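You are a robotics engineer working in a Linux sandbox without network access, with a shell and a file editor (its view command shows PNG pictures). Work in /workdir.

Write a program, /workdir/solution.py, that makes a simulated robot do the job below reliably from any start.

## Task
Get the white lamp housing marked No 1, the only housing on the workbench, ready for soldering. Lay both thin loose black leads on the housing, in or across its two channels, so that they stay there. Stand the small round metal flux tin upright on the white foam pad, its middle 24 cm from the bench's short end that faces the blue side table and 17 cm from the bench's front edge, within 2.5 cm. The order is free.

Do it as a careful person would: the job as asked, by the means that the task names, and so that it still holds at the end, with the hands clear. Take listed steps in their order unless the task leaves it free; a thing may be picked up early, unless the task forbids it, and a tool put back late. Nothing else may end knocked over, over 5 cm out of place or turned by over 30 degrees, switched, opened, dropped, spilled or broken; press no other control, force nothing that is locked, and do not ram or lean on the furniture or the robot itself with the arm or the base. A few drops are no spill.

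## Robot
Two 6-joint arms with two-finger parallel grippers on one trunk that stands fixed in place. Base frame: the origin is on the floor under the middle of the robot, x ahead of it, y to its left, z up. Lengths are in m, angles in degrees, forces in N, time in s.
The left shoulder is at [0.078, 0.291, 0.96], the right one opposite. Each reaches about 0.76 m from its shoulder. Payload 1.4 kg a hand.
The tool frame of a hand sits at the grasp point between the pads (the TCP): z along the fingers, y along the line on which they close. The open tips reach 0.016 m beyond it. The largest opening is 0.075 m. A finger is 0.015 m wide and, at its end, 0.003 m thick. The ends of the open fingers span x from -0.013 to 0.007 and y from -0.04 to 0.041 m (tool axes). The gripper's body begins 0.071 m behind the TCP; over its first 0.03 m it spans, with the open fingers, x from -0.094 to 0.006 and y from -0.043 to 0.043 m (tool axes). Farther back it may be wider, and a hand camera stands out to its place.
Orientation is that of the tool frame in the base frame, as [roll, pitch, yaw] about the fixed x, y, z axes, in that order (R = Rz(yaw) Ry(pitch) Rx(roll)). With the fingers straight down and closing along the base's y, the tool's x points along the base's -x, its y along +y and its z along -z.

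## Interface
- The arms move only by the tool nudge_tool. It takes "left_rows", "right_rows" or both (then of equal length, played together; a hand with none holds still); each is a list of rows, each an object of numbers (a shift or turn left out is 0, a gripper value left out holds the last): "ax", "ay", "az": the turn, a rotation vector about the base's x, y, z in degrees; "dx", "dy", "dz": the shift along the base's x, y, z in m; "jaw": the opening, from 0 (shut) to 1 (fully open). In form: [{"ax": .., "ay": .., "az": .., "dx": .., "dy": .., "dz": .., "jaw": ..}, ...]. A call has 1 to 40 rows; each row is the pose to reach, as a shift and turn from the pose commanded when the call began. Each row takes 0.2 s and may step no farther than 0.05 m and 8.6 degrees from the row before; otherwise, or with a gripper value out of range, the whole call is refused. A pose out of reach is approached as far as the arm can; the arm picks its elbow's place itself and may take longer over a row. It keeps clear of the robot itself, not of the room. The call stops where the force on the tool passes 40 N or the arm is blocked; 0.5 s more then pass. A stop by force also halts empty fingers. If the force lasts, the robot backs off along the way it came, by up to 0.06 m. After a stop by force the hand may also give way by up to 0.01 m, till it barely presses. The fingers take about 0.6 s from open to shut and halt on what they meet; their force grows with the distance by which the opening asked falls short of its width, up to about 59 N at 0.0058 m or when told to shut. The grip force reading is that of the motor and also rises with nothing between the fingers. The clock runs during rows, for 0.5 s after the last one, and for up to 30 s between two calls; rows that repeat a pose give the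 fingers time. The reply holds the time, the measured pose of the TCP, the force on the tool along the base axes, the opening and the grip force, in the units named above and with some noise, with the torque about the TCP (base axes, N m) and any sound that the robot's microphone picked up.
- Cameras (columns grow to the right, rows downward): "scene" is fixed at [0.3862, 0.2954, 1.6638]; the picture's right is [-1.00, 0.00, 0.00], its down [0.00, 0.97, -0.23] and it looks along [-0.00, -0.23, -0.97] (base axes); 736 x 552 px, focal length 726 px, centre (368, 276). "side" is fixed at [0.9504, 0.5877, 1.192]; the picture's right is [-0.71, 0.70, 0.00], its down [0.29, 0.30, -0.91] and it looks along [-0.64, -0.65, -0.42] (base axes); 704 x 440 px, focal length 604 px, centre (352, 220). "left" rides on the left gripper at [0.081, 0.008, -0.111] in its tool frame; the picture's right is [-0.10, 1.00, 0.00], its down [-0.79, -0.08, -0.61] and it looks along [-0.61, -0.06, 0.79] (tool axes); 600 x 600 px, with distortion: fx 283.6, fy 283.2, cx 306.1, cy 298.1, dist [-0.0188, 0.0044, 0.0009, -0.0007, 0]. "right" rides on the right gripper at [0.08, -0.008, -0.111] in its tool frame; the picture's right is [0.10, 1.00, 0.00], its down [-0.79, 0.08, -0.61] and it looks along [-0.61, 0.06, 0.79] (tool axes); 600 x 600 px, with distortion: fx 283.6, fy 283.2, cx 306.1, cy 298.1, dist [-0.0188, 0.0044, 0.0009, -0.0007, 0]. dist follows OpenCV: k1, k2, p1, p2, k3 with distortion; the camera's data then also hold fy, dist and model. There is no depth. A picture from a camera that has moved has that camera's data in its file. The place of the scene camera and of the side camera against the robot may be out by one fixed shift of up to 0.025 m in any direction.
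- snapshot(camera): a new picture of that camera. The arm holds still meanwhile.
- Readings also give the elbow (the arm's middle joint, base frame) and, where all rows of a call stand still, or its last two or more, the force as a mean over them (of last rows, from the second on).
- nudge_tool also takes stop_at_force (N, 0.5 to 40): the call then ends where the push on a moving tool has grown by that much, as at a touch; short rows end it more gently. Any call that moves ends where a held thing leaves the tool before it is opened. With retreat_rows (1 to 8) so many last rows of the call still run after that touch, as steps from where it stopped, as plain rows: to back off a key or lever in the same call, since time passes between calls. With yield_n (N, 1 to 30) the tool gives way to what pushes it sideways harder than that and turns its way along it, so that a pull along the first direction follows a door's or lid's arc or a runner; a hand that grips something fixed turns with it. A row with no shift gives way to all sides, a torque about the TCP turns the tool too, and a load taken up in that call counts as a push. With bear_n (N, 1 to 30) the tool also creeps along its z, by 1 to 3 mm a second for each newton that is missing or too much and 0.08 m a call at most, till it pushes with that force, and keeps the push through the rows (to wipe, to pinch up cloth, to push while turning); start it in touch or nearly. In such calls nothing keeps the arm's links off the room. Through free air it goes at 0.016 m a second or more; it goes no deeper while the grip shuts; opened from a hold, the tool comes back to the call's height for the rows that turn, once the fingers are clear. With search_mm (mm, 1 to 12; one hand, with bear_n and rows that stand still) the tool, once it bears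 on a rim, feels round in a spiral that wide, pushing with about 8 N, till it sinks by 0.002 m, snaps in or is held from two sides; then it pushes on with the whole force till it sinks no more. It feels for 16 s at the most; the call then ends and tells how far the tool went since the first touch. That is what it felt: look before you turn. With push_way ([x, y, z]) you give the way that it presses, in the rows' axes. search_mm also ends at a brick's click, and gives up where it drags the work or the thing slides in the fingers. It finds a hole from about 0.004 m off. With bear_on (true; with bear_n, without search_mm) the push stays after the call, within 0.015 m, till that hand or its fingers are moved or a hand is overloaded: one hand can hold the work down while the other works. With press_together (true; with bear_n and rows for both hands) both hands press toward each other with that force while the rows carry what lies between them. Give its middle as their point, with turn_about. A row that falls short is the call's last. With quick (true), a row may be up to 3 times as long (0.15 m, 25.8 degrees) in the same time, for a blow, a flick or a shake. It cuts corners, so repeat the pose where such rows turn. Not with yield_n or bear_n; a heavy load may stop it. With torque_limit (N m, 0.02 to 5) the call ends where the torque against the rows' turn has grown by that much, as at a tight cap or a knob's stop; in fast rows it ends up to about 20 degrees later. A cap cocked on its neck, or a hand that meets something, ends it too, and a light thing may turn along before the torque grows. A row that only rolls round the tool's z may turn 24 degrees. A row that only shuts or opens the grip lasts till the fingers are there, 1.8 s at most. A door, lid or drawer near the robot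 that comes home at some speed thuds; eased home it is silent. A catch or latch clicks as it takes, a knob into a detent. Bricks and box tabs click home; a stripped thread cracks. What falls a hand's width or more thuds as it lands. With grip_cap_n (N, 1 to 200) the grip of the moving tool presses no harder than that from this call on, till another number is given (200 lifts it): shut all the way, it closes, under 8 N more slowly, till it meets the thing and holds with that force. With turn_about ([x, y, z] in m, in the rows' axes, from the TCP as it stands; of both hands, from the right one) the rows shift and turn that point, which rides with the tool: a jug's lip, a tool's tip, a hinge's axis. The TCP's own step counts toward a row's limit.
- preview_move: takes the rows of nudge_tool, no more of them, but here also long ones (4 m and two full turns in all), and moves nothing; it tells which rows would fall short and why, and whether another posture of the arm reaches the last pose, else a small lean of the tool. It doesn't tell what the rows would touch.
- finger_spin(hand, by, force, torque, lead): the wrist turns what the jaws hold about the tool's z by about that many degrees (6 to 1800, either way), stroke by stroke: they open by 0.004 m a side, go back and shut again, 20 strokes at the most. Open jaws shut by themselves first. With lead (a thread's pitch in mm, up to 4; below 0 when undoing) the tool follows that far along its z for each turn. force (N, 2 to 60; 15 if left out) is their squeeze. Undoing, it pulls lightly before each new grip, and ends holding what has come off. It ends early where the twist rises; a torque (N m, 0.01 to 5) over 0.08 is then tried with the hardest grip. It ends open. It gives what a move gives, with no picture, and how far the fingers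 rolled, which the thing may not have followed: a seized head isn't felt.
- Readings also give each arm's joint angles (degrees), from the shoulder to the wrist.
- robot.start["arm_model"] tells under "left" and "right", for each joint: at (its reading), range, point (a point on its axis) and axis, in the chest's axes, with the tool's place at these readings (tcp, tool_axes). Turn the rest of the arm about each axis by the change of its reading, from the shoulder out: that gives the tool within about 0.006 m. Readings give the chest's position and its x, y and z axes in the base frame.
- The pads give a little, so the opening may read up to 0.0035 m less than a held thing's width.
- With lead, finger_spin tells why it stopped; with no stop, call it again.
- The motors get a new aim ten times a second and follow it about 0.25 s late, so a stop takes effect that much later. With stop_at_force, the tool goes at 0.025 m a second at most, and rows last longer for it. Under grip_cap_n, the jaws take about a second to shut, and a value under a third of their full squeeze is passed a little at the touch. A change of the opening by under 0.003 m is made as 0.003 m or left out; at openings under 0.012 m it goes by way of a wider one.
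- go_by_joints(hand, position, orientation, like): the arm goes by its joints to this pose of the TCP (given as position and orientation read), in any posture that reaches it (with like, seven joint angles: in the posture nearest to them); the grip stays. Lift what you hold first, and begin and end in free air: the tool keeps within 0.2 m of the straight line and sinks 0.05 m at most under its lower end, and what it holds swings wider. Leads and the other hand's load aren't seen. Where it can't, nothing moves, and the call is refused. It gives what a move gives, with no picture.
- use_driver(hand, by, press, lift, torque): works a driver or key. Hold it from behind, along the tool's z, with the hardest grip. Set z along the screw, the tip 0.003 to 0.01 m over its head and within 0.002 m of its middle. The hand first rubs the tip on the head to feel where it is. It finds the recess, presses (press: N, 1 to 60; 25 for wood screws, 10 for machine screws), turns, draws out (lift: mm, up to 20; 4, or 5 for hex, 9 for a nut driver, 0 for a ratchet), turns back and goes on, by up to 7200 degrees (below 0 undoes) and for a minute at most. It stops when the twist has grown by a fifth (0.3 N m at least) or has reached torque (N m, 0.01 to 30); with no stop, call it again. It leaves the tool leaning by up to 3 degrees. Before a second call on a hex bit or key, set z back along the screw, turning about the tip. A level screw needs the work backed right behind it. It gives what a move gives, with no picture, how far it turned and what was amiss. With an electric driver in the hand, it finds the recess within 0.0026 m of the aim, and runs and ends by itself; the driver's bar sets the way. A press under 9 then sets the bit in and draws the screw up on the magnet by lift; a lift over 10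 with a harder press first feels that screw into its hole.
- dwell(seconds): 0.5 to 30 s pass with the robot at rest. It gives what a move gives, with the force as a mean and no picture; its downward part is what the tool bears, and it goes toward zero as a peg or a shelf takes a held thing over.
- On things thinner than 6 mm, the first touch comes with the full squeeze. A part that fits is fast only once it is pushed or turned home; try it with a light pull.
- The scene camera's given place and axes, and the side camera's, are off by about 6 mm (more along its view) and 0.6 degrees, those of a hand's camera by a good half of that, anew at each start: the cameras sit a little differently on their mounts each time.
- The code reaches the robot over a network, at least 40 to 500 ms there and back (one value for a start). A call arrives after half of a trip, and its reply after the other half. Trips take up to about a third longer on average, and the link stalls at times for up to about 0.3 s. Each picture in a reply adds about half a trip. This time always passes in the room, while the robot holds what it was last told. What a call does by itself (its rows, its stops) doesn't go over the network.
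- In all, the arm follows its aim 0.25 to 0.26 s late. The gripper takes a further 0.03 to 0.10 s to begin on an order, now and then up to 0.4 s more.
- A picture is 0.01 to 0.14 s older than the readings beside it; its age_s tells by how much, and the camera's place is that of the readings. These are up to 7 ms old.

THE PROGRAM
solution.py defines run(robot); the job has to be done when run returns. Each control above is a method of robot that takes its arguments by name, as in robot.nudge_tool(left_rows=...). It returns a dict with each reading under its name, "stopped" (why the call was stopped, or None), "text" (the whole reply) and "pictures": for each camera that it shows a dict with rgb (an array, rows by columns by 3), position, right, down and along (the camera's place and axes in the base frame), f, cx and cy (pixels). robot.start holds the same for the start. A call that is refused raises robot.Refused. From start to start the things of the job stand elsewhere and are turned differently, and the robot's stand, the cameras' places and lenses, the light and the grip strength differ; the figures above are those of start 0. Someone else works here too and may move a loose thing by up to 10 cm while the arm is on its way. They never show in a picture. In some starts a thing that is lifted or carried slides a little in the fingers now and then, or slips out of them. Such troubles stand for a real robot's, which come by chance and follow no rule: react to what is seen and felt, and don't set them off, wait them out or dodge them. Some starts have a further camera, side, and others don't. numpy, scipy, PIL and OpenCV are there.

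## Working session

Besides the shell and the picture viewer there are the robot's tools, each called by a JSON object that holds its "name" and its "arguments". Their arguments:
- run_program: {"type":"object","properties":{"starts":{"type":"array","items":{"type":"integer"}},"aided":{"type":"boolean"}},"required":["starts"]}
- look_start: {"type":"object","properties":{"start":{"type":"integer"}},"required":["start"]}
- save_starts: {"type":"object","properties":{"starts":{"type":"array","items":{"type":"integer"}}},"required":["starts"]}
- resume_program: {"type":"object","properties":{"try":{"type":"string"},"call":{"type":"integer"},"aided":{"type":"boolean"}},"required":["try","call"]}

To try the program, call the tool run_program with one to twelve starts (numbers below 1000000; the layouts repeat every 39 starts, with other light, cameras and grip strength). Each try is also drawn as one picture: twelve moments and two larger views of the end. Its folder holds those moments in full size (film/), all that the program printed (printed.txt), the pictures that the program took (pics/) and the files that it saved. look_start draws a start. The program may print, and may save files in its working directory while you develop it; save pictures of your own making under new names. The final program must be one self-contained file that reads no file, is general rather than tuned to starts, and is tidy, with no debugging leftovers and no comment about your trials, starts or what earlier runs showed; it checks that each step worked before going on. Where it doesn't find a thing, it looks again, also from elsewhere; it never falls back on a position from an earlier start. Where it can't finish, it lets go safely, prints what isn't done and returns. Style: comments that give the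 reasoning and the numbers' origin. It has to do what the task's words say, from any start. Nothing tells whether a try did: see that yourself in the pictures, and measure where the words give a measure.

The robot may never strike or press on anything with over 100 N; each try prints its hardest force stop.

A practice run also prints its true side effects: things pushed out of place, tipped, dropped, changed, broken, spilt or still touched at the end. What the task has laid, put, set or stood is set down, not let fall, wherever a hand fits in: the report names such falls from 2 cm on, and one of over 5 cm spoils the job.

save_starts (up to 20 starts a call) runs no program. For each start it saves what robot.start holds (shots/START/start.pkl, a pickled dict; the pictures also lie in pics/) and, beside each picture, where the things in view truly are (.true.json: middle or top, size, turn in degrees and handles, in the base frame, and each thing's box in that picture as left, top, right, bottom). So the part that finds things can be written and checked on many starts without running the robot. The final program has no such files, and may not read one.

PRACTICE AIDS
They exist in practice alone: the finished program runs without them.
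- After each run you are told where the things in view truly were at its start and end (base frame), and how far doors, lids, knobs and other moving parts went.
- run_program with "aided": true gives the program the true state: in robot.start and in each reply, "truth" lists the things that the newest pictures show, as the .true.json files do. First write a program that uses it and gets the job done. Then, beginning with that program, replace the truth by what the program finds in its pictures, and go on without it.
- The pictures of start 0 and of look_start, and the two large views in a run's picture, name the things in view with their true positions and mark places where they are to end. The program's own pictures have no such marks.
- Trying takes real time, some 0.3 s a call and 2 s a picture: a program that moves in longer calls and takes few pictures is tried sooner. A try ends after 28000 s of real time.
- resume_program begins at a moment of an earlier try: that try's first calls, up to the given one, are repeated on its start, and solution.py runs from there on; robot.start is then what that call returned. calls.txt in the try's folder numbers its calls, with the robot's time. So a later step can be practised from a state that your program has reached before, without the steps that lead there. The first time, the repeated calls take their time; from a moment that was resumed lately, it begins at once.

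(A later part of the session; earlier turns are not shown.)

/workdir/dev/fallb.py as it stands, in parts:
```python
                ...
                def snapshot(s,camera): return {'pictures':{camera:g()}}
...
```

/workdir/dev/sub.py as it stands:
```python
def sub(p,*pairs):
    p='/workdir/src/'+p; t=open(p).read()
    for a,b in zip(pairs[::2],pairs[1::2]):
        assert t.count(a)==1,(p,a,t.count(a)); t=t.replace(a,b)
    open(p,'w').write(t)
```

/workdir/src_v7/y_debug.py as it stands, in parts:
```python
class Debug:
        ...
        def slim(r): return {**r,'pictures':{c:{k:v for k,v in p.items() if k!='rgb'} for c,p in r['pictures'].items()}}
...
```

View /workdir/view/a.png

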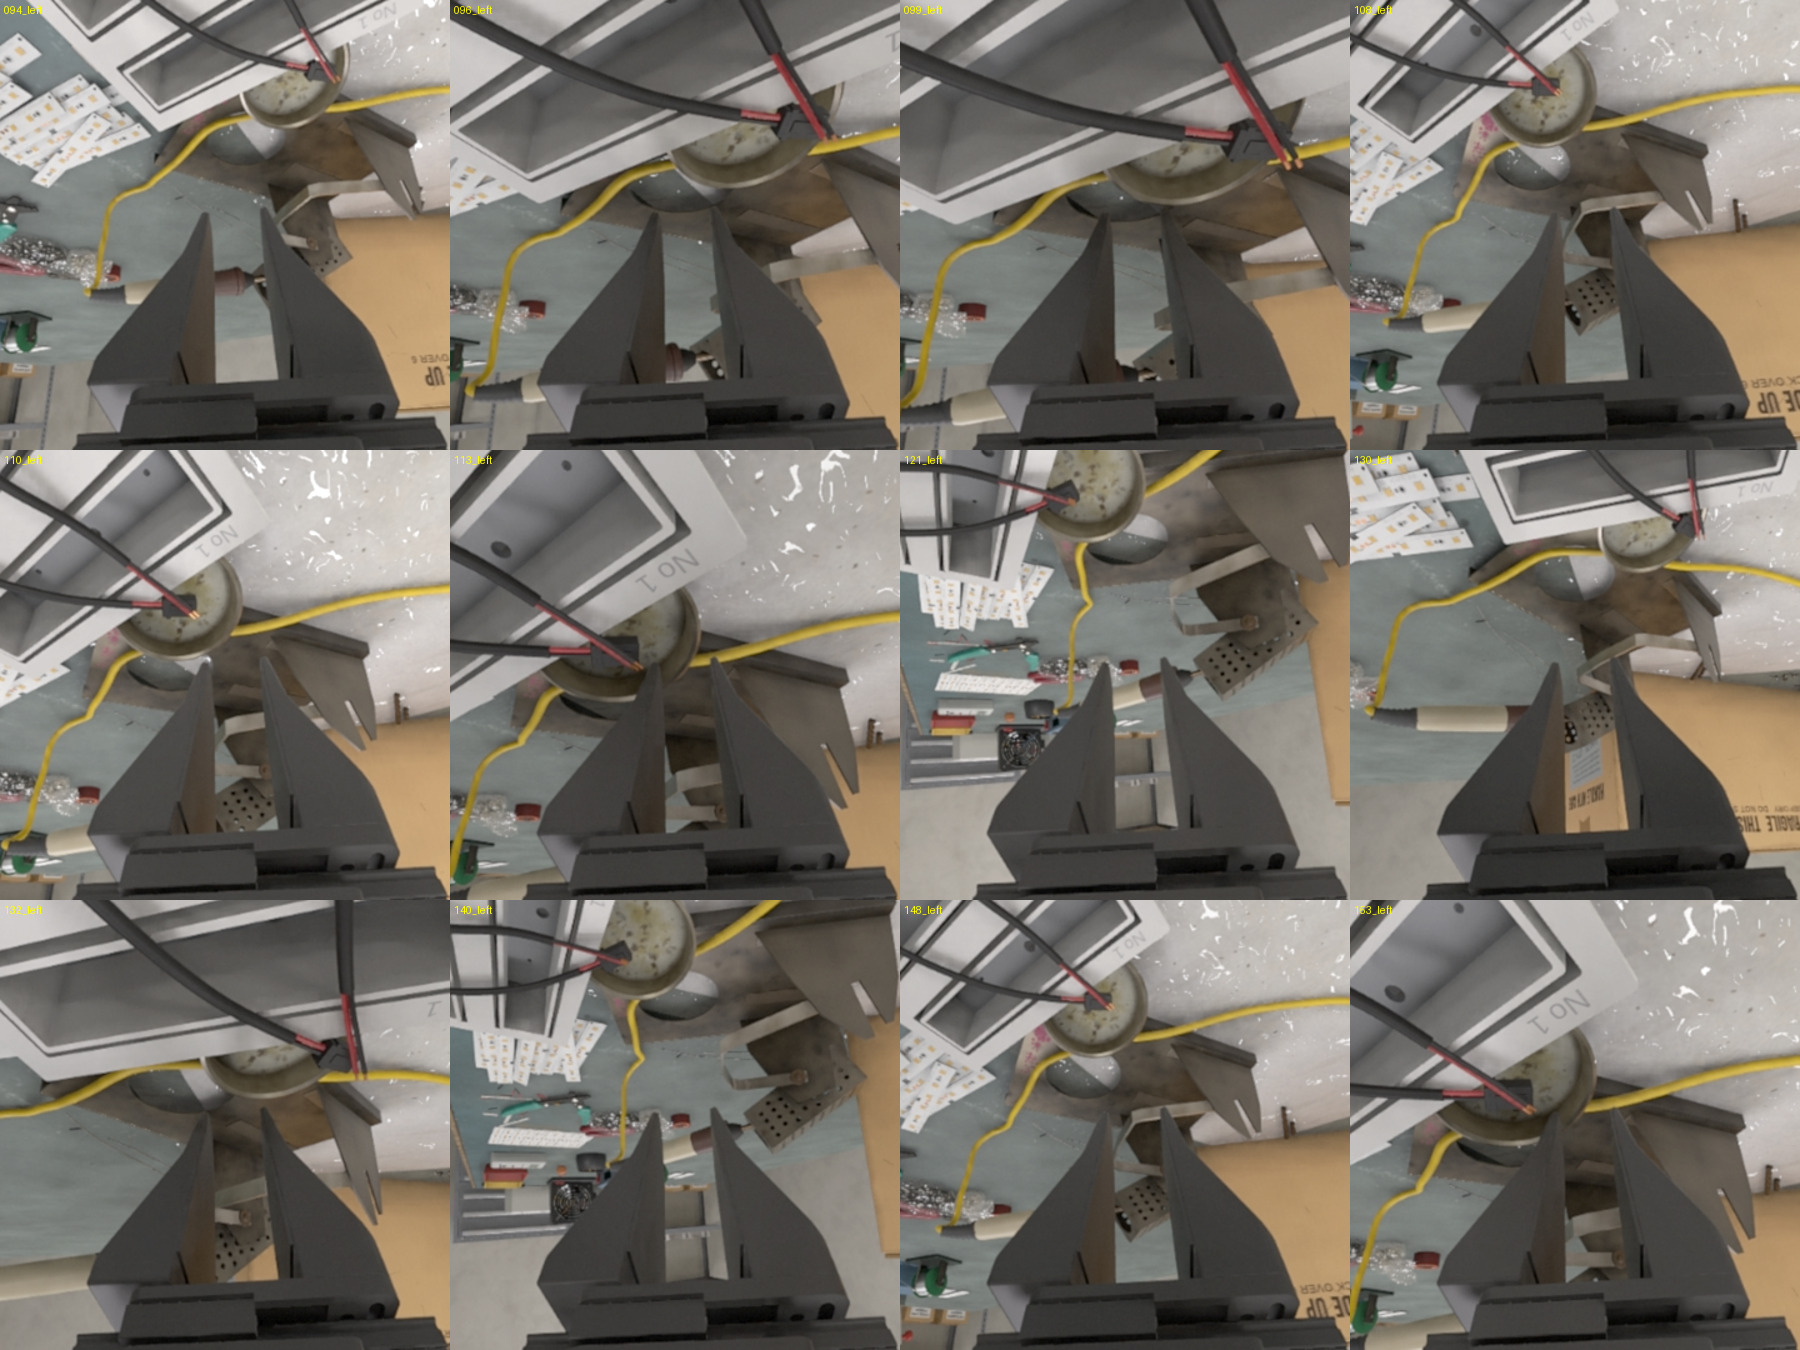

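View /workdir/view/b.png

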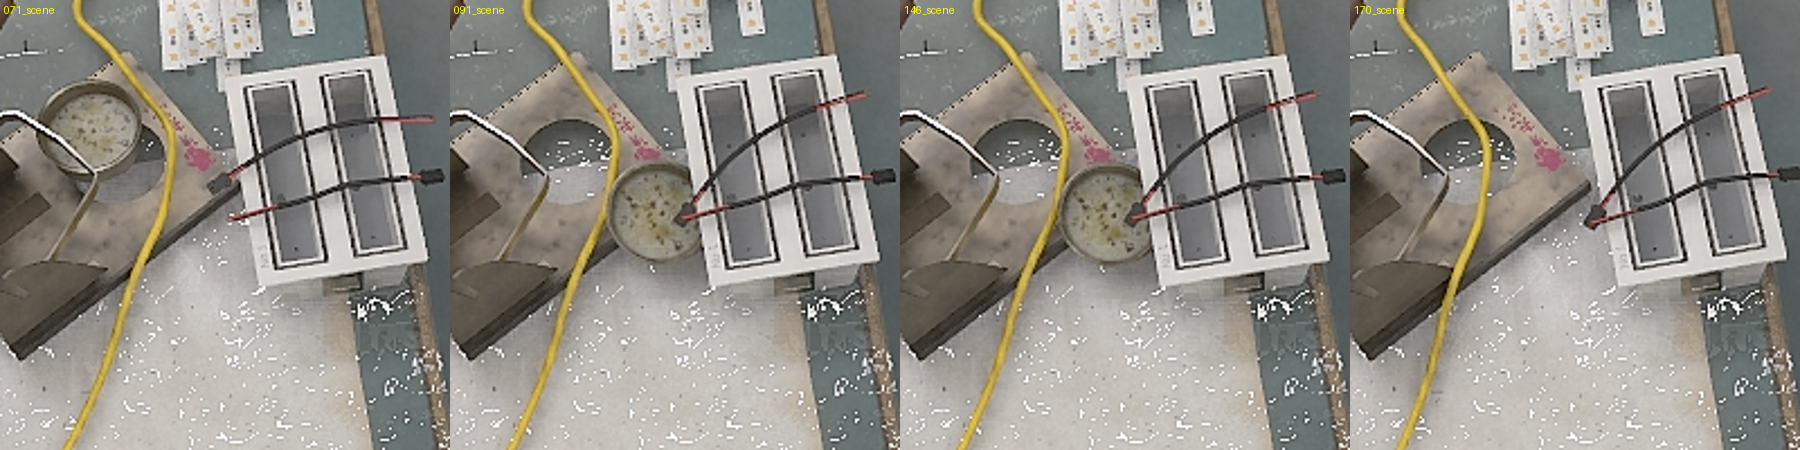

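```bash
cd /workdir; cat src/a_base.py; cat src/y_debug.py
```

```text
"""Get the lamp housing ready for soldering: lay both leads across its channels and stand the flux tin on the pad.

The work goes in rounds. With both arms parked, the scene camera surveys the bench; one thing is moved; the next
survey shows whether that worked and what is left. The leads go first, as they lie about the place where the tin is to
stand. A surprise (a thing that isn't where it was, an empty pinch, a slip, a stop by force) ends the round with the
hand withdrawn, and the next round starts from what is then seen.

The arms know their own pose only to some millimetres and degrees, and the force they read is mostly friction. So the
last centimetres to a thing are steered by the hand's camera, which is rigid with the fingers, and a touch is told by
the hand ceasing to sink.

Lengths are in m and angles in degrees, in the base frame unless said otherwise. A pose of a thing is a row of x, y, z,
yaw and two tilts. Only the sizes and heights of things are built in; their places always come from the pictures.
Limits on brightness and colour are natural logarithms against the white of the pad (-0.7 is half as bright), set
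between the look of a thing and the look of what surrounds it.
"""
import contextlib
import itertools

import cv2
import numpy as np
from scipy import ndimage
from scipy.spatial import cKDTree
from scipy.spatial.transform import Rotation

# The task's measures for the tin. Of its 25 mm tolerance, half is left for the error of the survey.
GOAL_FROM_END, GOAL_FROM_FRONT = 0.24, 0.17
GOAL_SLACK = 0.013

# Measured heights. The cameras give no depth, so a thing is placed where its rays meet its own level.
BENCH_Z = 0.760
PAD_Z = 0.762
PLATE_Z = 0.772  # top of the soldering stand's base plate
HOUSING_Z = 0.811  # top of the housing
LEAD_Z = PAD_Z + 0.004  # middle of a lead on the pad
LAID_Z = HOUSING_Z + 0.004  # middle of a lead on the housing

# Measured sizes; a rectangle is given by its half sides.
FLANGE = np.array([0.0709, 0.0491])  # the housing's top, which overhangs its body
GASKET = np.array([0.0618, 0.0154])  # the black frame round each channel
CHANNEL_OFFSET = 0.0226  # from the housing's centre line to a channel's
LEAD_LENGTH = 0.14  # the two are 0.135 and 0.15 long
TIN_RADIUS, TIN_HEIGHT, FLUX_DEPTH = 0.031, 0.023, 0.011
PLATE = np.array([0.087, 0.0605])
# What rises from the plate, as a radius and a chain of points in the plate's own x and y and the true height:
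# the wire bracket, its two cheeks, the iron's sleeve, the iron, and the cable that hangs from it.
STAND_RODS = [
    (0.004, [(0.051, -0.038, 0.83), (-0.003, -0.038, 0.83), (-0.012, -0.004, 0.83), (-0.014, 0.03, 0.83),
             (0.05, 0.05, 0.815)]),
    (0.006, [(0.011, 0.051, 0.772), (0.063, 0.052, 0.845), (0.085, 0.051, 0.772), (0.045, 0.051, 0.80)]),
    (0.006, [(0.008, -0.041, 0.772), (0.053, -0.041, 0.855), (0.085, -0.041, 0.772), (0.045, -0.041, 0.80)]),
    (0.024, [(0.031, -0.066, 0.862), (0.098, -0.050, 0.82)]),
    (0.013, [(0.013, -0.068, 0.86), (-0.009, -0.074, 0.863), (-0.097, -0.105, 0.876), (-0.125, -0.112, 0.879)]),
    (0.004, [(-0.125, -0.112, 0.875), (-0.097, -0.113, 0.80), (-0.087, -0.11, 0.77)])]

# Corners of the region that is searched: from just before the trunk to past the arms' reach, and to the left
# far enough to take in the bench's short end.
WORK_AREA = np.array([[0.25, -0.35], [0.90, 0.58]])


# ---------------------------------------------------------------------------------------------------------------------
# Geometry and pictures
# ---------------------------------------------------------------------------------------------------------------------

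UP = np.array([0.0, 0.0, 1.0])


def turn(axis, degrees):
    """Rotation matrices about one axis, for an angle or an array of angles."""
    vector = np.radians(degrees)[..., None] * np.asarray(axis, float)
    return Rotation.from_rotvec(vector.reshape(-1, 3)).as_matrix().reshape(vector.shape + (3,))


def rotvec(matrices):
    return Rotation.from_matrix(matrices).as_rotvec()


def heading(degrees):
    """Level unit vectors at these angles from x; bearing is the inverse."""
    angle = np.radians(degrees)
    return np.stack([np.cos(angle), np.sin(angle), 0 * angle], -1)


def bearing(vector):
    return np.degrees(np.arctan2(vector[..., 1], vector[..., 0]))


def at_height(xy, z):
    xy = np.asarray(xy, float)[..., :2]
    return np.concatenate([xy, np.broadcast_to(z, xy.shape[:-1])[..., None]], -1)


def polyline(corners, step=0.004):
    """Points at most step apart along a chain of corners."""
    corners = np.asarray(corners, float)
    return np.vstack([np.linspace(a, b, int(np.linalg.norm(b - a) / step) + 2)
                      for a, b in zip(corners, corners[1:])])


def box(low, high, step):
    """Points at most step apart on the faces of a box."""
    sides = [np.linspace(a, b, int((b - a) / step) + 2) for a, b in zip(low, high)]
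    points = np.stack(np.meshgrid(*sides), -1).reshape(-1, 3)
    return points[((points == low) | (points == high)).any(1)]


def placed(points, poses):
    """A model's points under each of many poses."""
    R = Rotation.from_euler("zxy", poses[:, 3:6], degrees=True).as_matrix()
    return poses[:, None, :3] + points @ R.transpose(0, 2, 1)


def within(pose, half, points, margin=0.0):
    """Which points lie over a rectangle with this pose and these half sides."""
    local = (points[..., :2] - pose[:2]) @ turn(UP, pose[3])[:2, :2]
    return (np.abs(local) < half + margin).all(-1)


def options(*ranges):
    """Every combination of the ranges' values, as one array for each range."""
    return np.array(list(itertools.product(*ranges)), float).T


def climb(score, start, spread, rounds=14, size=300):
    """Maximise score (rows of parameters -> values) by differential evolution; gives the best row and its value.

    Fits to thin edges have many local peaks, on which a search by gradient would stick.
    """
    rng = np.random.default_rng(0)
    spread = np.asarray(spread, float)
    best = start + spread * rng.normal(size=(4 * size, len(spread)))
    values = score(best)
    for k in range(rounds):
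        keep = np.argsort(-values)[:size // 10]
        best, values = best[keep], values[keep]
        a, b, c = best[rng.integers(len(best), size=(3, size))]
        trial = a + 0.6 * (b - c) + 0.3 * 0.8 ** k * spread * rng.normal(size=a.shape)
        best, values = np.vstack([best, trial]), np.r_[values, score(trial)]
    return best[values.argmax()], values.max()


class View:
    """One picture with the geometry of its camera.

    shift corrects the camera's stated place, wobble is by how many degrees its stated axes may be out, and hidden
    marks the pixels that don't show the bench.
    """

    def __init__(self, picture, shift=0.0, wobble=0.0):
        self.rgb, self.wobble = picture["rgb"].astype(np.float32), wobble
        self.position = np.array(picture["position"]) + shift
        self.axes = np.array([picture["right"], picture["down"], picture["along"]])
        self.focal = np.array([picture["f"], picture.get("fy", picture["f"])])
        self.centre = np.array([picture["cx"], picture["cy"]])
        self.dist = picture.get("dist", np.zeros(5))
        self.hidden = np.zeros(self.rgb.shape[:2], np.float32)

    def project(self, points):
        """The pixels of points, by OpenCV's lens model; what is beside or behind the camera falls outside."""
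        local = (points - self.position) @ self.axes.T
        depth = np.maximum(local[..., 2], 1e-3)
        x, y = np.clip(local[..., 0] / depth, -2, 2), np.clip(local[..., 1] / depth, -2, 2)
        k1, k2, p1, p2, k3 = self.dist
        r2 = x * x + y * y
        gain = 1 + r2 * (k1 + r2 * (k2 + r2 * k3))
        return self.centre + self.focal * np.stack([x * gain + 2 * p1 * x * y + p2 * (r2 + 2 * x * x),
                                                    y * gain + p1 * (r2 + 2 * y * y) + 2 * p2 * x * y], -1)

    def outline(self, points):
        """A mask of the picture's part that a convex body with these points covers."""
        return cv2.fillConvexPoly(np.zeros_like(self.hidden), cv2.convexHull(np.int32(self.project(points))), 1.0)

    def shade(self, blur=0.6):
        """Log brightness, in which contrasts don't depend on the light; the 10 keeps the grain in black down."""
        return np.log(cv2.GaussianBlur(self.rgb.mean(2), (0, 0), blur) + 10)


def raised(view, points, height):
    """Where the rays from the camera through the points pass the level height."""
    rays = points - view.position
    return view.position + rays * ((height - view.position[2]) / rays[..., 2])[..., None]


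def lookup(image, pixels, outside=0.0):
    """Bilinear samples of an image at an array of (column, row) pairs."""
    grid = pixels.reshape(-1, pixels.shape[-2], 2).astype(np.float32)
    values = cv2.remap(image, grid, None, cv2.INTER_LINEAR, borderValue=(outside,) * 4)
    return values.reshape(pixels.shape[:-1] + image.shape[2:])


class Chart:
    """A view redrawn from straight above on a level plane: rows along x, columns along y, pitch metres apart.

    Things on that plane have their true size and shape here, so the same search serves for every camera.
    """

    def __init__(self, view, z, area=WORK_AREA, pitch=0.001):
        self.low, self.pitch, self.z = np.asarray(area[0])[:2], pitch, z
        axes = [np.arange(area[0][k], area[1][k], pitch) for k in (0, 1)]
        self.xy = np.stack(np.meshgrid(*axes, indexing="ij"), -1)
        pixels = view.project(at_height(self.xy, z))
        self.rgb = lookup(view.rgb, pixels)
        self.seen = lookup(view.hidden, pixels, 1.0) < 0.01
        # Bench and pad glint in specks of a few mm, which matt is rid of; dark lines stay.
        self.matt = cv2.morphologyEx(self.rgb, cv2.MORPH_OPEN, self.disc(0.003))
        # The brightest 15 % are the pad or the housing, both white.
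        bright = self.matt[self.seen] if self.seen.any() else np.ones((1, 3))
        self.white = np.median(bright[bright[:, 1] >= np.percentile(bright[:, 1], 85)], axis=0)

    def disc(self, radius):
        return cv2.getStructuringElement(cv2.MORPH_ELLIPSE, (2 * round(radius / self.pitch) + 1,) * 2)

    def tone(self, image):
        """Log colour against the white of the pad, free of exposure and colour cast."""
        return np.log((image + 8) / (self.white + 8)).astype(np.float32)

    def at(self, image, points):
        """Samples of an image that has this chart's layout, at places on the bench."""
        return lookup(image.astype(np.float32), ((points[..., :2] - self.low) / self.pitch)[..., ::-1])


class Debug:
    f=None; peeks=True; blind=False
    def __call__(s,*a):
        def fm(x):
            if isinstance(x,(float,np.floating)): return f'{x:.4g}'
            if isinstance(x,np.ndarray): return '['+' '.join(f'{v:.4f}'.rstrip('0') for v in x.ravel())+']'
            if isinstance(x,list): return '('+', '.join(map(fm,x))+')'
            return str(x)
        if s.f: print(*map(fm,a),file=s.f,flush=True)
    def yl(s,R): return int(round(bearing(-R[:,0]+R[:,2]))),int(round(np.degrees(np.arccos(-R[2,2]))))
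    def moved(s,hand,aim,r): s(f'      #{s.n} t{r["time_s"]:.0f}',hand.name[0],hand.tip,'aim',(aim-hand.tip).round(3),'F',np.round(r[hand.name+'_force']),'op',hand.opening,r['stopped'] or '')
    line=None; drops={}
    def draw(s,view,tag):
        if not s.f or s.line is None: return
        im=np.uint8(255*(view.rgb/255)**0.7*(1-0.3*view.hidden.clip(0,1)[...,None]))
        for p in view.project(s.line[::2]): cv2.circle(im,tuple(np.int32(p.round())),1,(0,255,0),-1)
        cv2.imwrite(f'o_{s.n:03d}_{tag}.jpg',im[:420,:,::-1]); s.line=None
    def drop(s,hand,kind,tip,R,obstacles):
        if not s.drops.get(kind): return
        lo,hi=s.drops[kind].pop(0)
        if hi==0: return
        share=np.random.default_rng(int(abs(hand.tip[0])*1e7)).uniform(lo,hi)
        rec=[]; hand.follow=lambda path,jaw=None: rec.append(path); go(hand,tip,R,obstacles,in_lane=kind=='tin'); del hand.follow
        hand.follow(rec[0][:max(1,int(share*len(rec[0])))])
        s('FORCED DROP',kind,share,hand.tip); hand.load=None; hand.grip(0.025); raise Setback('forced drop %s %.2f'%(kind,share))
    def level(s,hand,t,r,obstacles):
        pts=np.vstack([hand_points(hand.opening),hand.load]); zs=np.arange(0.80,0.95,0.01)
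        g=obstacles.gap(pts,at_height(np.tile(t,(len(zs),1)),zs),np.tile(r,(len(zs),1,1)))
        bad=np.flatnonzero(g<0.018); return zs[min(bad[-1]+1,len(zs)-1)] if len(bad) else zs[0]
    def peek(s,hand):
        if s.peeks: hand.robot.snapshot(camera=hand.name)
    def begin(s,robot):
        import pickle
        s.f=open('log.txt','w'); s.n=0; rec=open('calls.pkl','wb')
        def slim(r): return {**r,'pictures':{c:{k:v for k,v in p.items() if k!='rgb'} for c,p in r['pictures'].items()}}
        pickle.dump(('start',{},slim(robot.start)),rec); seen={}
        class Proxy:
            start=robot.start; Refused=robot.Refused
            def __getattr__(p,name):
                def call(**kw):
                    s.n+=1; r=getattr(robot,name)(**kw); pickle.dump((name,kw,slim(r)),rec); rec.flush()
                    if name=='snapshot': s(f'    pic #{s.n}',kw['camera'])
                    return r
                return call
        return Proxy()
D=Debug()
```

```bash
cd /workdir; cat src/e_arm.py; cat dev/replay.py; cat dev/tinre.py
```

```text
# ---------------------------------------------------------------------------------------------------------------------
# The arms
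# ---------------------------------------------------------------------------------------------------------------------

# In the tool frame, from the robot's description. Hands are steered by the fingertip: the fingers' edge on the camera's
# side, which is the lowest when they lean.
TIP = np.array([0.006, 0.0, 0.016])
CAMERA = np.array([0.081, 0.0, -0.111])
FULL_OPENING = 0.075
# A finger's taper, measured in the hands' pictures. At each z: its thickness, the x of its back edge, and how far the
# inner face falls away toward that edge.
FINGER_Z = np.array([-0.06, -0.04, -0.016, 0.0, 0.014, 0.016])
FINGER_THICK = np.array([0.030, 0.0205, 0.0099, 0.0058, 0.0036, 0.003])
FINGER_BACK = np.array([-0.094, -0.07, -0.042, -0.024, -0.008, -0.007])
FINGER_RELIEF = np.array([0.009, 0.0066, 0.0033, 0.0015, 0.0006, 0.0005])
# Corners of boxes round the gripper's body, the wrist, the camera's bracket and the camera.
HAND_BOXES = [((-0.098, -0.045, -0.085), (0.006, 0.045, -0.058)), ((-0.098, -0.03, -0.19), (-0.014, 0.03, -0.085)),
              ((-0.014, -0.012, -0.116), (0.07, 0.012, -0.106)), ((0.067, -0.022, -0.126), (0.096, 0.022, -0.096))]
# Shut fingers read 0 when empty, and 2 to 5 mm on a lead's sleeve or plug or on the tin's wall.
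HELD = (0.0007, 0.0075)
# The measured angle by which friction keeps each joint behind its aim, from the shoulder out.
JOINT_LAG = np.array([0.22, 0.85, 0.5, 0.35, 0.25, 0.27])
ELBOW, WRIST = 2, 3


class Setback(Exception):
    """A step didn't go as planned; the hand withdraws and the bench is surveyed afresh."""


def attitude(yaw, lean):
    """Fingers down, their ends swung by lean toward the heading yaw, closing level across it."""
    return turn(UP, yaw) @ turn([0, 1, 0], -np.asarray(lean, float)) @ np.diag([-1.0, 1.0, -1.0])


def finger_points(opening):
    """Surface points of one finger in the tool frame; the other is its mirror image in y."""
    points = []
    for z in np.linspace(0.016, -0.06, 13):
        thick, back = np.interp(z, FINGER_Z, FINGER_THICK), np.interp(z, FINGER_Z, FINGER_BACK)
        points.append(polyline([(TIP[0], opening / 2, z), (TIP[0], opening / 2 + thick, z),
                                (back, opening / 2 + thick, z), (back, opening / 2, z)], 0.009))
    return np.unique(np.vstack(points), axis=0)


def hand_points(opening):
    """Surface points of the whole hand, in the tool's axes from the fingertip."""
    finger = finger_points(opening)
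    return np.vstack([finger, finger * [1, -1, 1]] + [box(*corners, 0.016) for corners in HAND_BOXES]) - TIP


def descent(J, error):
    """Damped least-squares joint steps in degrees; each row of J is one joint's effect."""
    return np.degrees(np.linalg.solve(J @ J.transpose(0, 2, 1) + 2e-5 * np.eye(6), J @ error[..., None]))[..., 0]


class Chain:
    """Kinematics of one arm up to the fingertip, from the robot's arm model, for many postures q at a time."""

    def __init__(self, start, name):
        model, chest, axes = start["arm_model"][name], np.array(start["chest position"]), np.array(start["chest axes"])
        self.used = np.diff(model["range"])[:, 0] > 0  # one of the seven joints listed has no travel
        self.zero, self.range = np.array(model["at"])[self.used], np.array(model["range"])[self.used]
        self.points = chest + np.array(model["point"])[self.used] @ axes
        self.axes = np.array(model["axis"])[self.used] @ axes
        self.axes /= np.linalg.norm(self.axes, axis=1, keepdims=True)
        self.R = Rotation.from_matrix((np.array(model["tool_axes"]) @ axes).T).as_matrix()
        self.tip = chest + np.array(model["tcp"]) @ axes + self.R @ TIP

    def forward(self, q, joints=False):
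        """The fingertip's places and attitudes; with joints, also a point on each joint's axis and that axis."""
        R, shift, points, axes = np.tile(np.eye(3), (len(q), 1, 1)), np.zeros((len(q), 3)), [], []
        for point, axis, angle in zip(self.points, self.axes, (q - self.zero).T):
            points.append(R @ point + shift)
            axes.append(R @ axis)
            R = R @ turn(axis, angle)
            shift = points[-1] - R @ point
        pose = R @ self.tip + shift, R @ self.R
        return pose + (np.stack(points, 1), np.stack(axes, 1)) if joints else pose

    def limits(self, q, spare):
        """The joints' ranges less spare degrees, and with any spare also less the postures that work badly.

        Within 30 degrees of a straight elbow, the force reckoned from the motors is so far out that it stops calls.
        With the elbow that little bent, the wrist also stalls at about 78 degrees.
        """
        low, high = self.range[:, 0] + spare + 0 * q, self.range[:, 1] - spare + 0 * q
        if spare:
            low[:, ELBOW] = 24 + 3 * spare
            high[:, WRIST] = np.minimum(high[:, WRIST], 78 - spare + 0.4 * (q[:, ELBOW] - 40).clip(0))
        return low, high

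    def solve(self, tips, Rs, seed=None, spare=3.0):
        """Postures for the poses, or as near as the limits allow, and which poses they reach to half a millimetre.

        A turn counts as the shift it makes at 6 cm, so where a pose is out of reach the attitude gives way first.
        """
        tips, Rs = np.reshape(tips, (-1, 3)), np.reshape(Rs, (-1, 3, 3))
        q = np.zeros((len(tips), 6)) + (self.zero * [0, 1, 1, 1, 1, 0] if seed is None else seed)
        q = np.clip(q, *self.limits(q, spare))
        for _ in range(30):
            tip, R, points, axes = self.forward(q, True)
            error = np.hstack([tips - tip, 0.06 * rotvec(Rs @ R.transpose(0, 2, 1))])
            J = np.concatenate([np.cross(axes, tip[:, None] - points), 0.06 * axes], 2)
            step = descent(J, error)
            low, high = self.limits(q, spare)
            held = (q <= low) & (step < 0) | (q >= high) & (step > 0)
            if held.any():
                step = descent(J * ~held[..., None], error)
            largest = np.abs(step).max(1, keepdims=True)
            q = np.clip(q + step * 25 / np.maximum(largest, 25), low, high)
            if largest.max() < 0.005:
                break
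        return q, np.linalg.norm(error, axis=1) < 0.0005

    def line(self, q, tip, R=None, pace=0.02):
        """Postures, pace apart, that take the fingertip from the posture q straight to a pose."""
        (tip0,), (R0,) = self.forward(q[None])
        swing = np.zeros(3) if R is None else rotvec(R @ R0.T)
        count = int(max(np.linalg.norm(tip - tip0) / pace, np.linalg.norm(swing) / 0.1)) + 1
        share = np.linspace(0, 1, count + 1)[1:, None]
        return self.solve(tip0 + share * (tip - tip0), Rotation.from_rotvec(share * swing).as_matrix() @ R0, q)[0]

    def sweep(self, q, goal, pace):
        """Postures evenly between two others; unlike a straight line, they keep within the joints' ranges."""
        tips, Rs = self.forward(np.linspace(q, goal, 9))
        length = np.linalg.norm(np.diff(tips, axis=0), axis=1).sum()
        swing = np.linalg.norm(rotvec(Rs[1:] @ Rs[:-1].transpose(0, 2, 1)), axis=1).sum()
        return np.linspace(q, goal, int(max(length / pace, swing / 0.11)) + 2)[1:]  # 0.11 rad: a row may turn 0.15


class Hand:
    """One arm with its gripper and camera.

    tip, R and q are where it reads, and aim is the posture last commanded. load holds the points of what it carries,
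    as hand_points does, and grasp the attitude in which that was picked up. tried lists the pinches that have failed.
    """

    def __init__(self, robot, name):
        self.robot, self.name, self.chain = robot, name, Chain(robot.start, name)
        self.mount, self.bias = np.zeros(3), np.zeros(3)
        self.load = self.grasp = None
        self.tried = []
        self.note(robot.start)
        self.aim = self.q
        # The arm parks above and outside its shoulder, where it hides nothing of the bench from the scene camera.
        shoulder = self.chain.points[0]
        side = np.sign(shoulder[1])
        self.rest = self.chain.solve(shoulder + [0.16, 0.24 * side, 0.08], attitude(52.0 * side, 0.0))[0][0]

    def note(self, reply):
        """Take in the readings. The arm model is only good to 6 mm, so the posture is fitted to the pose read."""
        self.R = Rotation.from_euler("xyz", reply[self.name + "_orientation"], degrees=True).as_matrix()
        self.tip = reply[self.name + "_position"] + self.R @ TIP - self.bias
        self.opening = reply[self.name + "_opening"]
        joints = np.array(reply[self.name + "_joint angles"])[self.chain.used]
        self.q = self.chain.solve(self.tip, self.R, joints, 0)[0][0]

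    def correct(self, bias):
        """Take an offset out of all positions that the arm reads."""
        self.bias, self.tip = self.bias + bias, self.tip - bias
        self.chain.points, self.chain.tip = self.chain.points - bias, self.chain.tip - bias

    def parked(self):
        return np.abs(self.q - self.rest).max() < 6

    def play(self, rows, aim, jaw=None):
        """Make one call that ends at the posture aim; check that it wasn't stopped and that a load is still held."""
        if jaw is not None:
            rows = [dict(row, jaw=min(jaw / FULL_OPENING, 1.0)) for row in rows]
        try:
            reply = self.robot.nudge_tool(**{self.name + "_rows": rows})
        except self.robot.Refused as why:
            raise Setback(f"a move was refused: {why}") from why
        self.note(reply)
        D.moved(self, self.chain.forward(aim[None])[0][0], reply)  #D
        self.aim = self.q if reply["stopped"] else aim
        if self.load is not None and self.opening < HELD[0]:
            self.load = None
            raise Setback("the thing slipped from the fingers")
        if reply["stopped"]:
            raise Setback(reply["stopped"])

    def send(self, aims, jaw=None):
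        """Play postures as rows: at most 40 a call, under 0.05 m apart, each taken from the pose last commanded."""
        aims = np.vstack([self.chain.sweep(a, b, 0.045) for a, b in zip(np.vstack([self.aim, aims]), aims)])
        for first in range(0, len(aims), 40):
            part = aims[first:first + 40]
            tips, Rs = self.chain.forward(np.vstack([self.aim, part]))
            tcp = tips - Rs @ TIP
            moves = np.hstack([tcp[1:] - tcp[0], np.degrees(rotvec(Rs[1:] @ Rs[0].T))])
            self.play([dict(zip(("dx", "dy", "dz", "ax", "ay", "az"), move)) for move in moves.tolist()], part[-1], jaw)

    def follow(self, path, jaw=None):
        """Move through free air along postures, with each joint's aim ahead by its lag in the way it is turning."""
        aims, ahead = [], self.aim - self.q
        for step, q in zip(np.diff(np.vstack([self.q, path]), axis=0), path):
            ahead = np.where(np.abs(step) > 0.04, JOINT_LAG * np.sign(step), ahead)
            aims.append(q + ahead)
        self.send(np.array(aims), jaw)
        # Half of what is still missed is put down to sag, which lasts; booked to the aim, the next move takes it out.
        self.aim = self.aim + 0.5 * (self.q - path[-1]).clip(-2, 2)
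        D('       miss', ((self.tip - self.chain.forward(path[-1:])[0][0]) * 1000).round(), 'elbow', round(self.q[2]), round(self.q[3]))  #D
        if np.linalg.norm(self.tip - self.chain.forward(path[-1:])[0][0]) > 0.035:  # three times the likely sag
            raise Setback("the hand didn't get where it was sent")

    def move(self, tip, R=None, jaw=None, pace=0.02):
        """Go straight to a pose, by pace metres in each row of 0.2 s."""
        self.follow(self.chain.line(self.q, tip, R, pace), jaw)

    def grip(self, opening):
        self.play([{}], self.aim, opening)

    def touch_down(self, floor):
        """Sink in 5 mm steps till two of them together gain under 3.5 mm; False if the level floor comes first.

        Friction drowns a light touch in the force reading. The joints are soft, though, so an aim a centimetre too
        deep only presses gently, and the hand's height shows the touch.
        """
        q, tip, R, heights = self.q, self.tip, self.R, []
        while self.tip[2] > floor and tip[2] > floor - 0.02:
            tip = tip - 0.005 * UP
            goal = self.chain.solve(tip, R, q)[0][0]
            self.send((goal + JOINT_LAG * np.sign(goal - q))[None])
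            q = goal
            heights.append(self.tip[2])
            if len(heights) > 2 and heights[-3] - heights[-1] < 0.0035:
                return True
        return False

    def pinch(self, what, load, R):
        """Shut the fingers on a thing whose points are load, and check by the opening that it is between them."""
        self.grip(0.0)
        D('  gripped', self.opening)  #D
        if not HELD[0] < self.opening < HELD[1]:
            raise Setback(f"the fingers didn't close on {what}")
        self.load, self.grasp = load, R

    def release(self, opening):
        """Take the push off, so that nothing springs away; then open and rise slowly till the fingers are clear."""
        self.send(self.q[None])
        self.load = None
        self.grip(opening)
        self.move(self.tip + 0.045 * UP, pace=0.012)

    def view(self):
        """A new picture with the hand masked out; the hand may be turned by some 3 degrees from its reading."""
        picture = self.robot.snapshot(camera=self.name)["pictures"][self.name]
        view, finger = View(picture, -self.R @ self.mount - self.bias, 3.0), finger_points(self.opening)
        for points in (finger, finger * [1, -1, 1], box(*HAND_BOXES[0], 0.02) * [1, 1.3, 1], box(*HAND_BOXES[1], 0.02)):
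            view.hidden = np.maximum(view.hidden, view.outline(self.tip + (points - TIP) @ self.R.T))
        return view

    def calibrate(self, shots):
        """Find how far the camera sits from its stated place (some 3.5 mm), by the outline of the open fingers.

        Each shot is a view with the fingertip's pose. The fit seeks contrast across the fingers' edges, 0.7 mm to
        each side; with two shots against different grounds, every edge shows in one of them.
        """
        z, half, edge, inward = np.linspace(0.014, -0.035, 12), FULL_OPENING / 2, [], []
        thick, back, relief = (np.interp(z, FINGER_Z, taper) for taper in (FINGER_THICK, FINGER_BACK, FINGER_RELIEF))
        for side in (-1, 1):  # each finger's outer edge, its inner edge and its end
            edge += [np.c_[0 * z + TIP[0], side * (half + thick), z], np.c_[back, side * (half + relief), z],
                     [(TIP[0], side * (half + 0.0017), 0.0167)] * 3]
            inward += [[(0, -side, 0)] * len(z), [(0, side, 0)] * len(z), [(-0.7, 0, -0.7)] * 3]
        edge, inward = np.vstack(edge) - TIP, 0.0007 * np.vstack(inward)
        shots = [(view, np.log(cv2.GaussianBlur(view.rgb, (0, 0), 1.0) + 10), tip, R) for view, tip, R in shots]

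        def score(shifts):
            total = 0
            for view, colour, tip, R in shots:
                a, b = (lookup(colour, view.project(tip + (edge + way * inward + shifts[:, None]) @ R.T))
                        for way in (1, -1))
                total = total + np.tanh(2 * np.abs(a - b).mean(-1)).mean(1)
            return total

        self.mount = climb(score, np.zeros(3), [0.0035] * 3)[0]
from lib import *
from calls import calls
import re,os
class FakeRobot: pass
def shots(run):
    """yield n, camera, picture, hand (state at the time), following log lines"""
    c=calls(run); d=f'/workdir/runs/{run}'
    fs=[f for f in sorted(glob.glob(d+'/pics/*.png')) if '/000_' not in f]
    L=open(d+'/log.txt').read().splitlines()
    r=FakeRobot(); r.start=c[0][2]; H={h:S.Hand(r,h) for h in('left','right')}
    for l in L:
        if l.startswith('mount'): H[l.split()[1]].mount=vec(l)
    k=0
    si=[i for i,l in enumerate(L) if l.startswith('shift')]; done=not si
    for n,(name,kw,rep) in enumerate(c):
        if name=='nudge_tool':
            for h in H:
                if h+'_rows' in kw: H[h].note(rep)
        if name=='snapshot':
            cam=kw['camera']; f=fs[k]; k+=1; assert cam in f
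            i=L.index(f'    pic #{n} {cam}'); j=i+1
            while j<len(L) and not L[j].startswith(('    pic','      #')): j+=1
            if not done and i>si[0]: H['left'].correct(0.7*(vec(L[si[0]],1)[2]-S.HOUSING_Z)*S.UP); done=True
            def get(f=f,p=rep['pictures'][cam]): return {**p,'rgb':np.array(Image.open(f).convert('RGB'))}
            yield n,cam,get,H.get(cam),L[i+1:j]
def vec(l,k=0): return np.array([float(x) for x in re.findall(r'\[([^\]]*)\]',l)[k].split()])
# usage: tinre.py RUNGLOBS [draw] : refit the tin in the recorded hand pictures
from replay import *
ims=[];lab=[]
for d in sorted(sum([glob.glob('/workdir/runs/'+g) for g in sys.argv[1].split(',')],[])):
  run=d.split('/')[-1]; out=[]; t0=time.time()
  for n,cam,g,h,l in shots(run):
    for x in l:
        if x.startswith('survey housing') and 'tin [' in x: rim=vec(x,1); pose=None; k=0
    f=[x for x in l if x.startswith('  tin fit')]
    if not f: continue
    old=vec(f[0]); v=S.View(g(),-h.R@h.mount-h.bias)
    pose,val=S.sight_tin(v,rim) if pose is None else S.fit_tin(v,pose,[(0.005,0.003)[k>1]]*3+[0,3,3])
    out.append(('| ' if k==0 else '')+'%.0f(%.2f/%.2f t%.0f)'%(1000*np.linalg.norm(pose[:3]-old[:3]),val,float(f[0].split()[-1]),np.hypot(*pose[4:]))); k+=1
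    im=cv2.resize(g8(v.rgb,0.7),None,fx=2,fy=2,interpolation=cv2.INTER_CUBIC)
    ring=S.heading(np.arange(0,360,10.0))
    for pts,c in ((S.TIN_RADIUS*ring,(0,255,0)),((S.TIN_RADIUS-.002)*ring-S.TIN_HEIGHT*S.UP,(255,0,0))):
        for p in v.project(S.placed(pts,pose[None])[0]): cv2.circle(im,tuple(np.int32(2*p+0.5)),2,c,-1)
    c=np.int32(2*v.project(pose[:3])); im=np.pad(im,((200,200),(200,200),(0,0)))
    if np.linalg.norm(pose[:3]-old[:3])>0.003 or val<0.58:
        ims.append(Image.fromarray(im[c[1]:c[1]+400,c[0]:c[0]+400])); lab.append(f'{run[9:]}#{n} {val:.2f} t{pose[4]:.0f},{pose[5]:.0f} z{pose[2]:.3f}')
  print(run,*out,'%.0fs'%(time.time()-t0),flush=True)
if ims: mont(ims[:35],7,'/workdir/view/a.png',w=240,labels=lab[:35])
```

```bash
cd /workdir; sed -i 's/f=None; peeks=True; blind=False/f=None; peeks=False; blind=False/' src/y_debug.py; python3 dev/build.py
```

```text
1634 lines
```

{"name": "run_program", "arguments": {"starts": [354]}}

```text
start 354: the program ran to its end; ended at 138 s after 77 calls; force stops 0; side effects: none; picture: runs/032_start354/film.png
truly, at the start (base frame, m): connector lead middle [0.515, 0.073, 0.767], turned 11.0 degrees; lamp housing middle [0.444, -0.05, 0.786], turned -88.0 degrees; connector lead middle [0.497, 0.178, 0.764], turned 150.0 degrees; flux tin middle [0.582, -0.109, 0.783], turned -70.0 degrees; white foam pad top [0.56, 0.21, 0.762], turned -90.0 degrees; led strip middle [0.443, -0.23, 0.761], turned -90.0 degrees; led strip middle [0.492, -0.196, 0.761], turned 87.0 degrees; led strip middle [0.478, -0.222, 0.762], turned -91.0 degrees; led strip middle [0.487, -0.217, 0.766], turned -90.0 degrees; led strip middle [0.452, -0.26, 0.763], turned 94.0 degrees; led strip middle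 [0.478, -0.248, 0.766], turned -90.0 degrees; led strip middle [0.461, -0.261, 0.764], turned -88.0 degrees; led strip middle [0.503, -0.222, 0.763], turned 89.0 degrees; led strip middle [0.516, -0.219, 0.761], turned -90.0 degrees; led strip middle [0.526, -0.216, 0.763], turned -92.0 degrees; led strip middle [0.518, -0.231, 0.765], turned 106.0 degrees
truly, at the end (base frame, m): connector lead middle [0.435, -0.028, 0.809], turned 33.0 degrees; lamp housing middle [0.444, -0.05, 0.786], turned -88.0 degrees; connector lead middle [0.445, -0.056, 0.811], turned -165.0 degrees; flux tin middle [0.556, 0.165, 0.773], turned -72.0 degrees; white foam pad top [0.56, 0.21, 0.762], turned -90.0 degrees; board offcut middle [0.449, -0.451, 0.761], turned 173.0 degrees; board offcut middle [0.472, -0.469, 0.761], turned -96.0 degrees; board offcut middle [0.481, -0.487, 0.761], turned -124.0 degrees; board offcut middle [0.473, -0.373, 0.761], turned -176.0 degrees; wire stripper handle middle [0.497, -0.389, 0.765], turned to -0.0 degrees (shut 38.0, open 0.0); led strip panel middle [0.536, -0.586, 0.761], turned -95.0 degrees; insulation scrap middle [0.459, -0.338, 0.761], turned -107.0 degrees; insulation scrap middle [0.474, -0.353, 0.761], turned -92.0 degrees; insulation scrap middle [0.478, -0.346, 0.761], turned -70.0 degrees; tip thermometer middle [0.505, -0.745, 0.775], turned -90.0 degrees; insulation scrap middle [0.508, -0.354, 0.761], turned -39.0 degrees
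truly, parts that move: wire stripper handle turns from 38 (shut) to 0 (open) degrees: -0 at the start, -0 to -0 on the way, -0 at the end; housing carton front flap turns from 0 (shut) to 130 (open) degrees: -0 at the start, -0 to -0 on the way, -0 at the end
Done: both leads lie on the housing and the tin stands at its place.
```

```bash
cd /workdir/dev; cat > _f.py <<'EOF'
from sub import sub
sub('y_debug.py', '''        s.f=open('log.txt','w'); s.n=0; rec=open('calls.pkl','wb')
''', '''        s.f=open('log.txt','w'); s.n=0; rec=open('calls.pkl','wb')
        first=dict(robot.start)
        if first['time_s']>1:  # resumed
            s('resumed with',list(first),list(first['pictures']))
            r=robot.nudge_tool(left_rows=[{'jaw':1.0}],right_rows=[{'jaw':1.0}])
            pics={c:robot.snapshot(camera=c)['pictures'][c] for c in ('left','right')}
            first={**first,**r,'pictures':pics}
''', "pickle.dump(('start',{},slim(robot.start)),rec)", "pickle.dump(('start',{},slim(first)),rec)", "start=robot.start; Refused", "start=first; Refused")
EOF
python3 _f.py; rm _f.py; cd ..; python3 dev/build.py
```

```text
1640 lines
```

{"name": "resume_program", "arguments": {"try": "031_start354", "call": 73}}

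```text
start 354: the program ran to its end; ended at 370 s after 90 calls; force stops 0; side effects: flux tin was dropped, not set down; flux tin was let fall 7 cm into its place; picture: runs/033_start354/film.png
truly, at the start (base frame, m): connector lead middle [0.515, 0.073, 0.767], turned 11.0 degrees; lamp housing middle [0.444, -0.05, 0.786], turned -88.0 degrees; connector lead middle [0.497, 0.178, 0.764], turned 150.0 degrees; flux tin middle [0.582, -0.109, 0.783], turned -70.0 degrees; white foam pad top [0.56, 0.21, 0.762], turned -90.0 degrees; led strip middle [0.443, -0.23, 0.761], turned -90.0 degrees; led strip middle [0.492, -0.196, 0.761], turned 87.0 degrees; led strip middle [0.478, -0.222, 0.762], turned -91.0 degrees; led strip middle [0.487, -0.217, 0.766], turned -90.0 degrees; led strip middle [0.452, -0.26, 0.763], turned 94.0 degrees; led strip middle [0.478, -0.248, 0.766], turned -90.0 degrees; led strip middle [0.461, -0.261, 0.764], turned -88.0 degrees; led strip middle [0.503, -0.222, 0.763], turned 89.0 degrees; led strip middle [0.516, -0.219, 0.761], turned -90.0 degrees; led strip middle [0.526, -0.216, 0.763], turned -92.0 degrees; led strip middle [0.518, -0.231, 0.765], turned 106.0 degrees
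truly, at the end (base frame, m): connector lead middle [0.423, -0.029, 0.811], turned 37.0 degrees; lamp housing middle [0.431, -0.049, 0.786], turned -82.0 degrees; connector lead middle [0.432, -0.056, 0.811], turned -142.0 degrees; flux tin middle [0.507, -0.045, 0.781], turned -85.0 degrees; white foam pad top [0.56, 0.21, 0.762], turned -90.0 degrees; board offcut middle [0.449, -0.451, 0.761], turned 173.0 degrees; board offcut middle [0.472, -0.469, 0.761], turned -96.0 degrees; board offcut middle [0.481, -0.487, 0.761], turned -124.0 degrees; insulation scrap middle [0.492, -0.438, 0.761], turned -122.0 degrees; board offcut middle [0.473, -0.373, 0.761], turned -176.0 degrees; wire stripper handle middle [0.497, -0.389, 0.765], turned to -0.0 degrees (shut 38.0, open 0.0); insulation scrap middle [0.459, -0.338, 0.761], turned -107.0 degrees; led strip panel middle [0.536, -0.586, 0.761], turned -95.0 degrees; insulation scrap middle [0.474, -0.353, 0.761], turned -92.0 degrees; insulation scrap middle [0.478, -0.346, 0.761], turned -70.0 degrees; tip thermometer middle [0.505, -0.745, 0.775], turned -90.0 degrees
truly, parts that move: wire stripper handle turns from 38 (shut) to 0 (open) degrees: -0 at the start, -0 to -0 on the way, -0 at the end
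Setback: the fingers didn't close on the tin's wall
Setback: the tin isn't where it was
Setback: the tin isn't where it was
Setback: the fingers didn't close on the tin's wall
Setback: the tin isn't where it was
Setback: the tin isn't where it was
Setback: the tin isn't where it was
Not done: the tin isn't seen at its place on the pad
```

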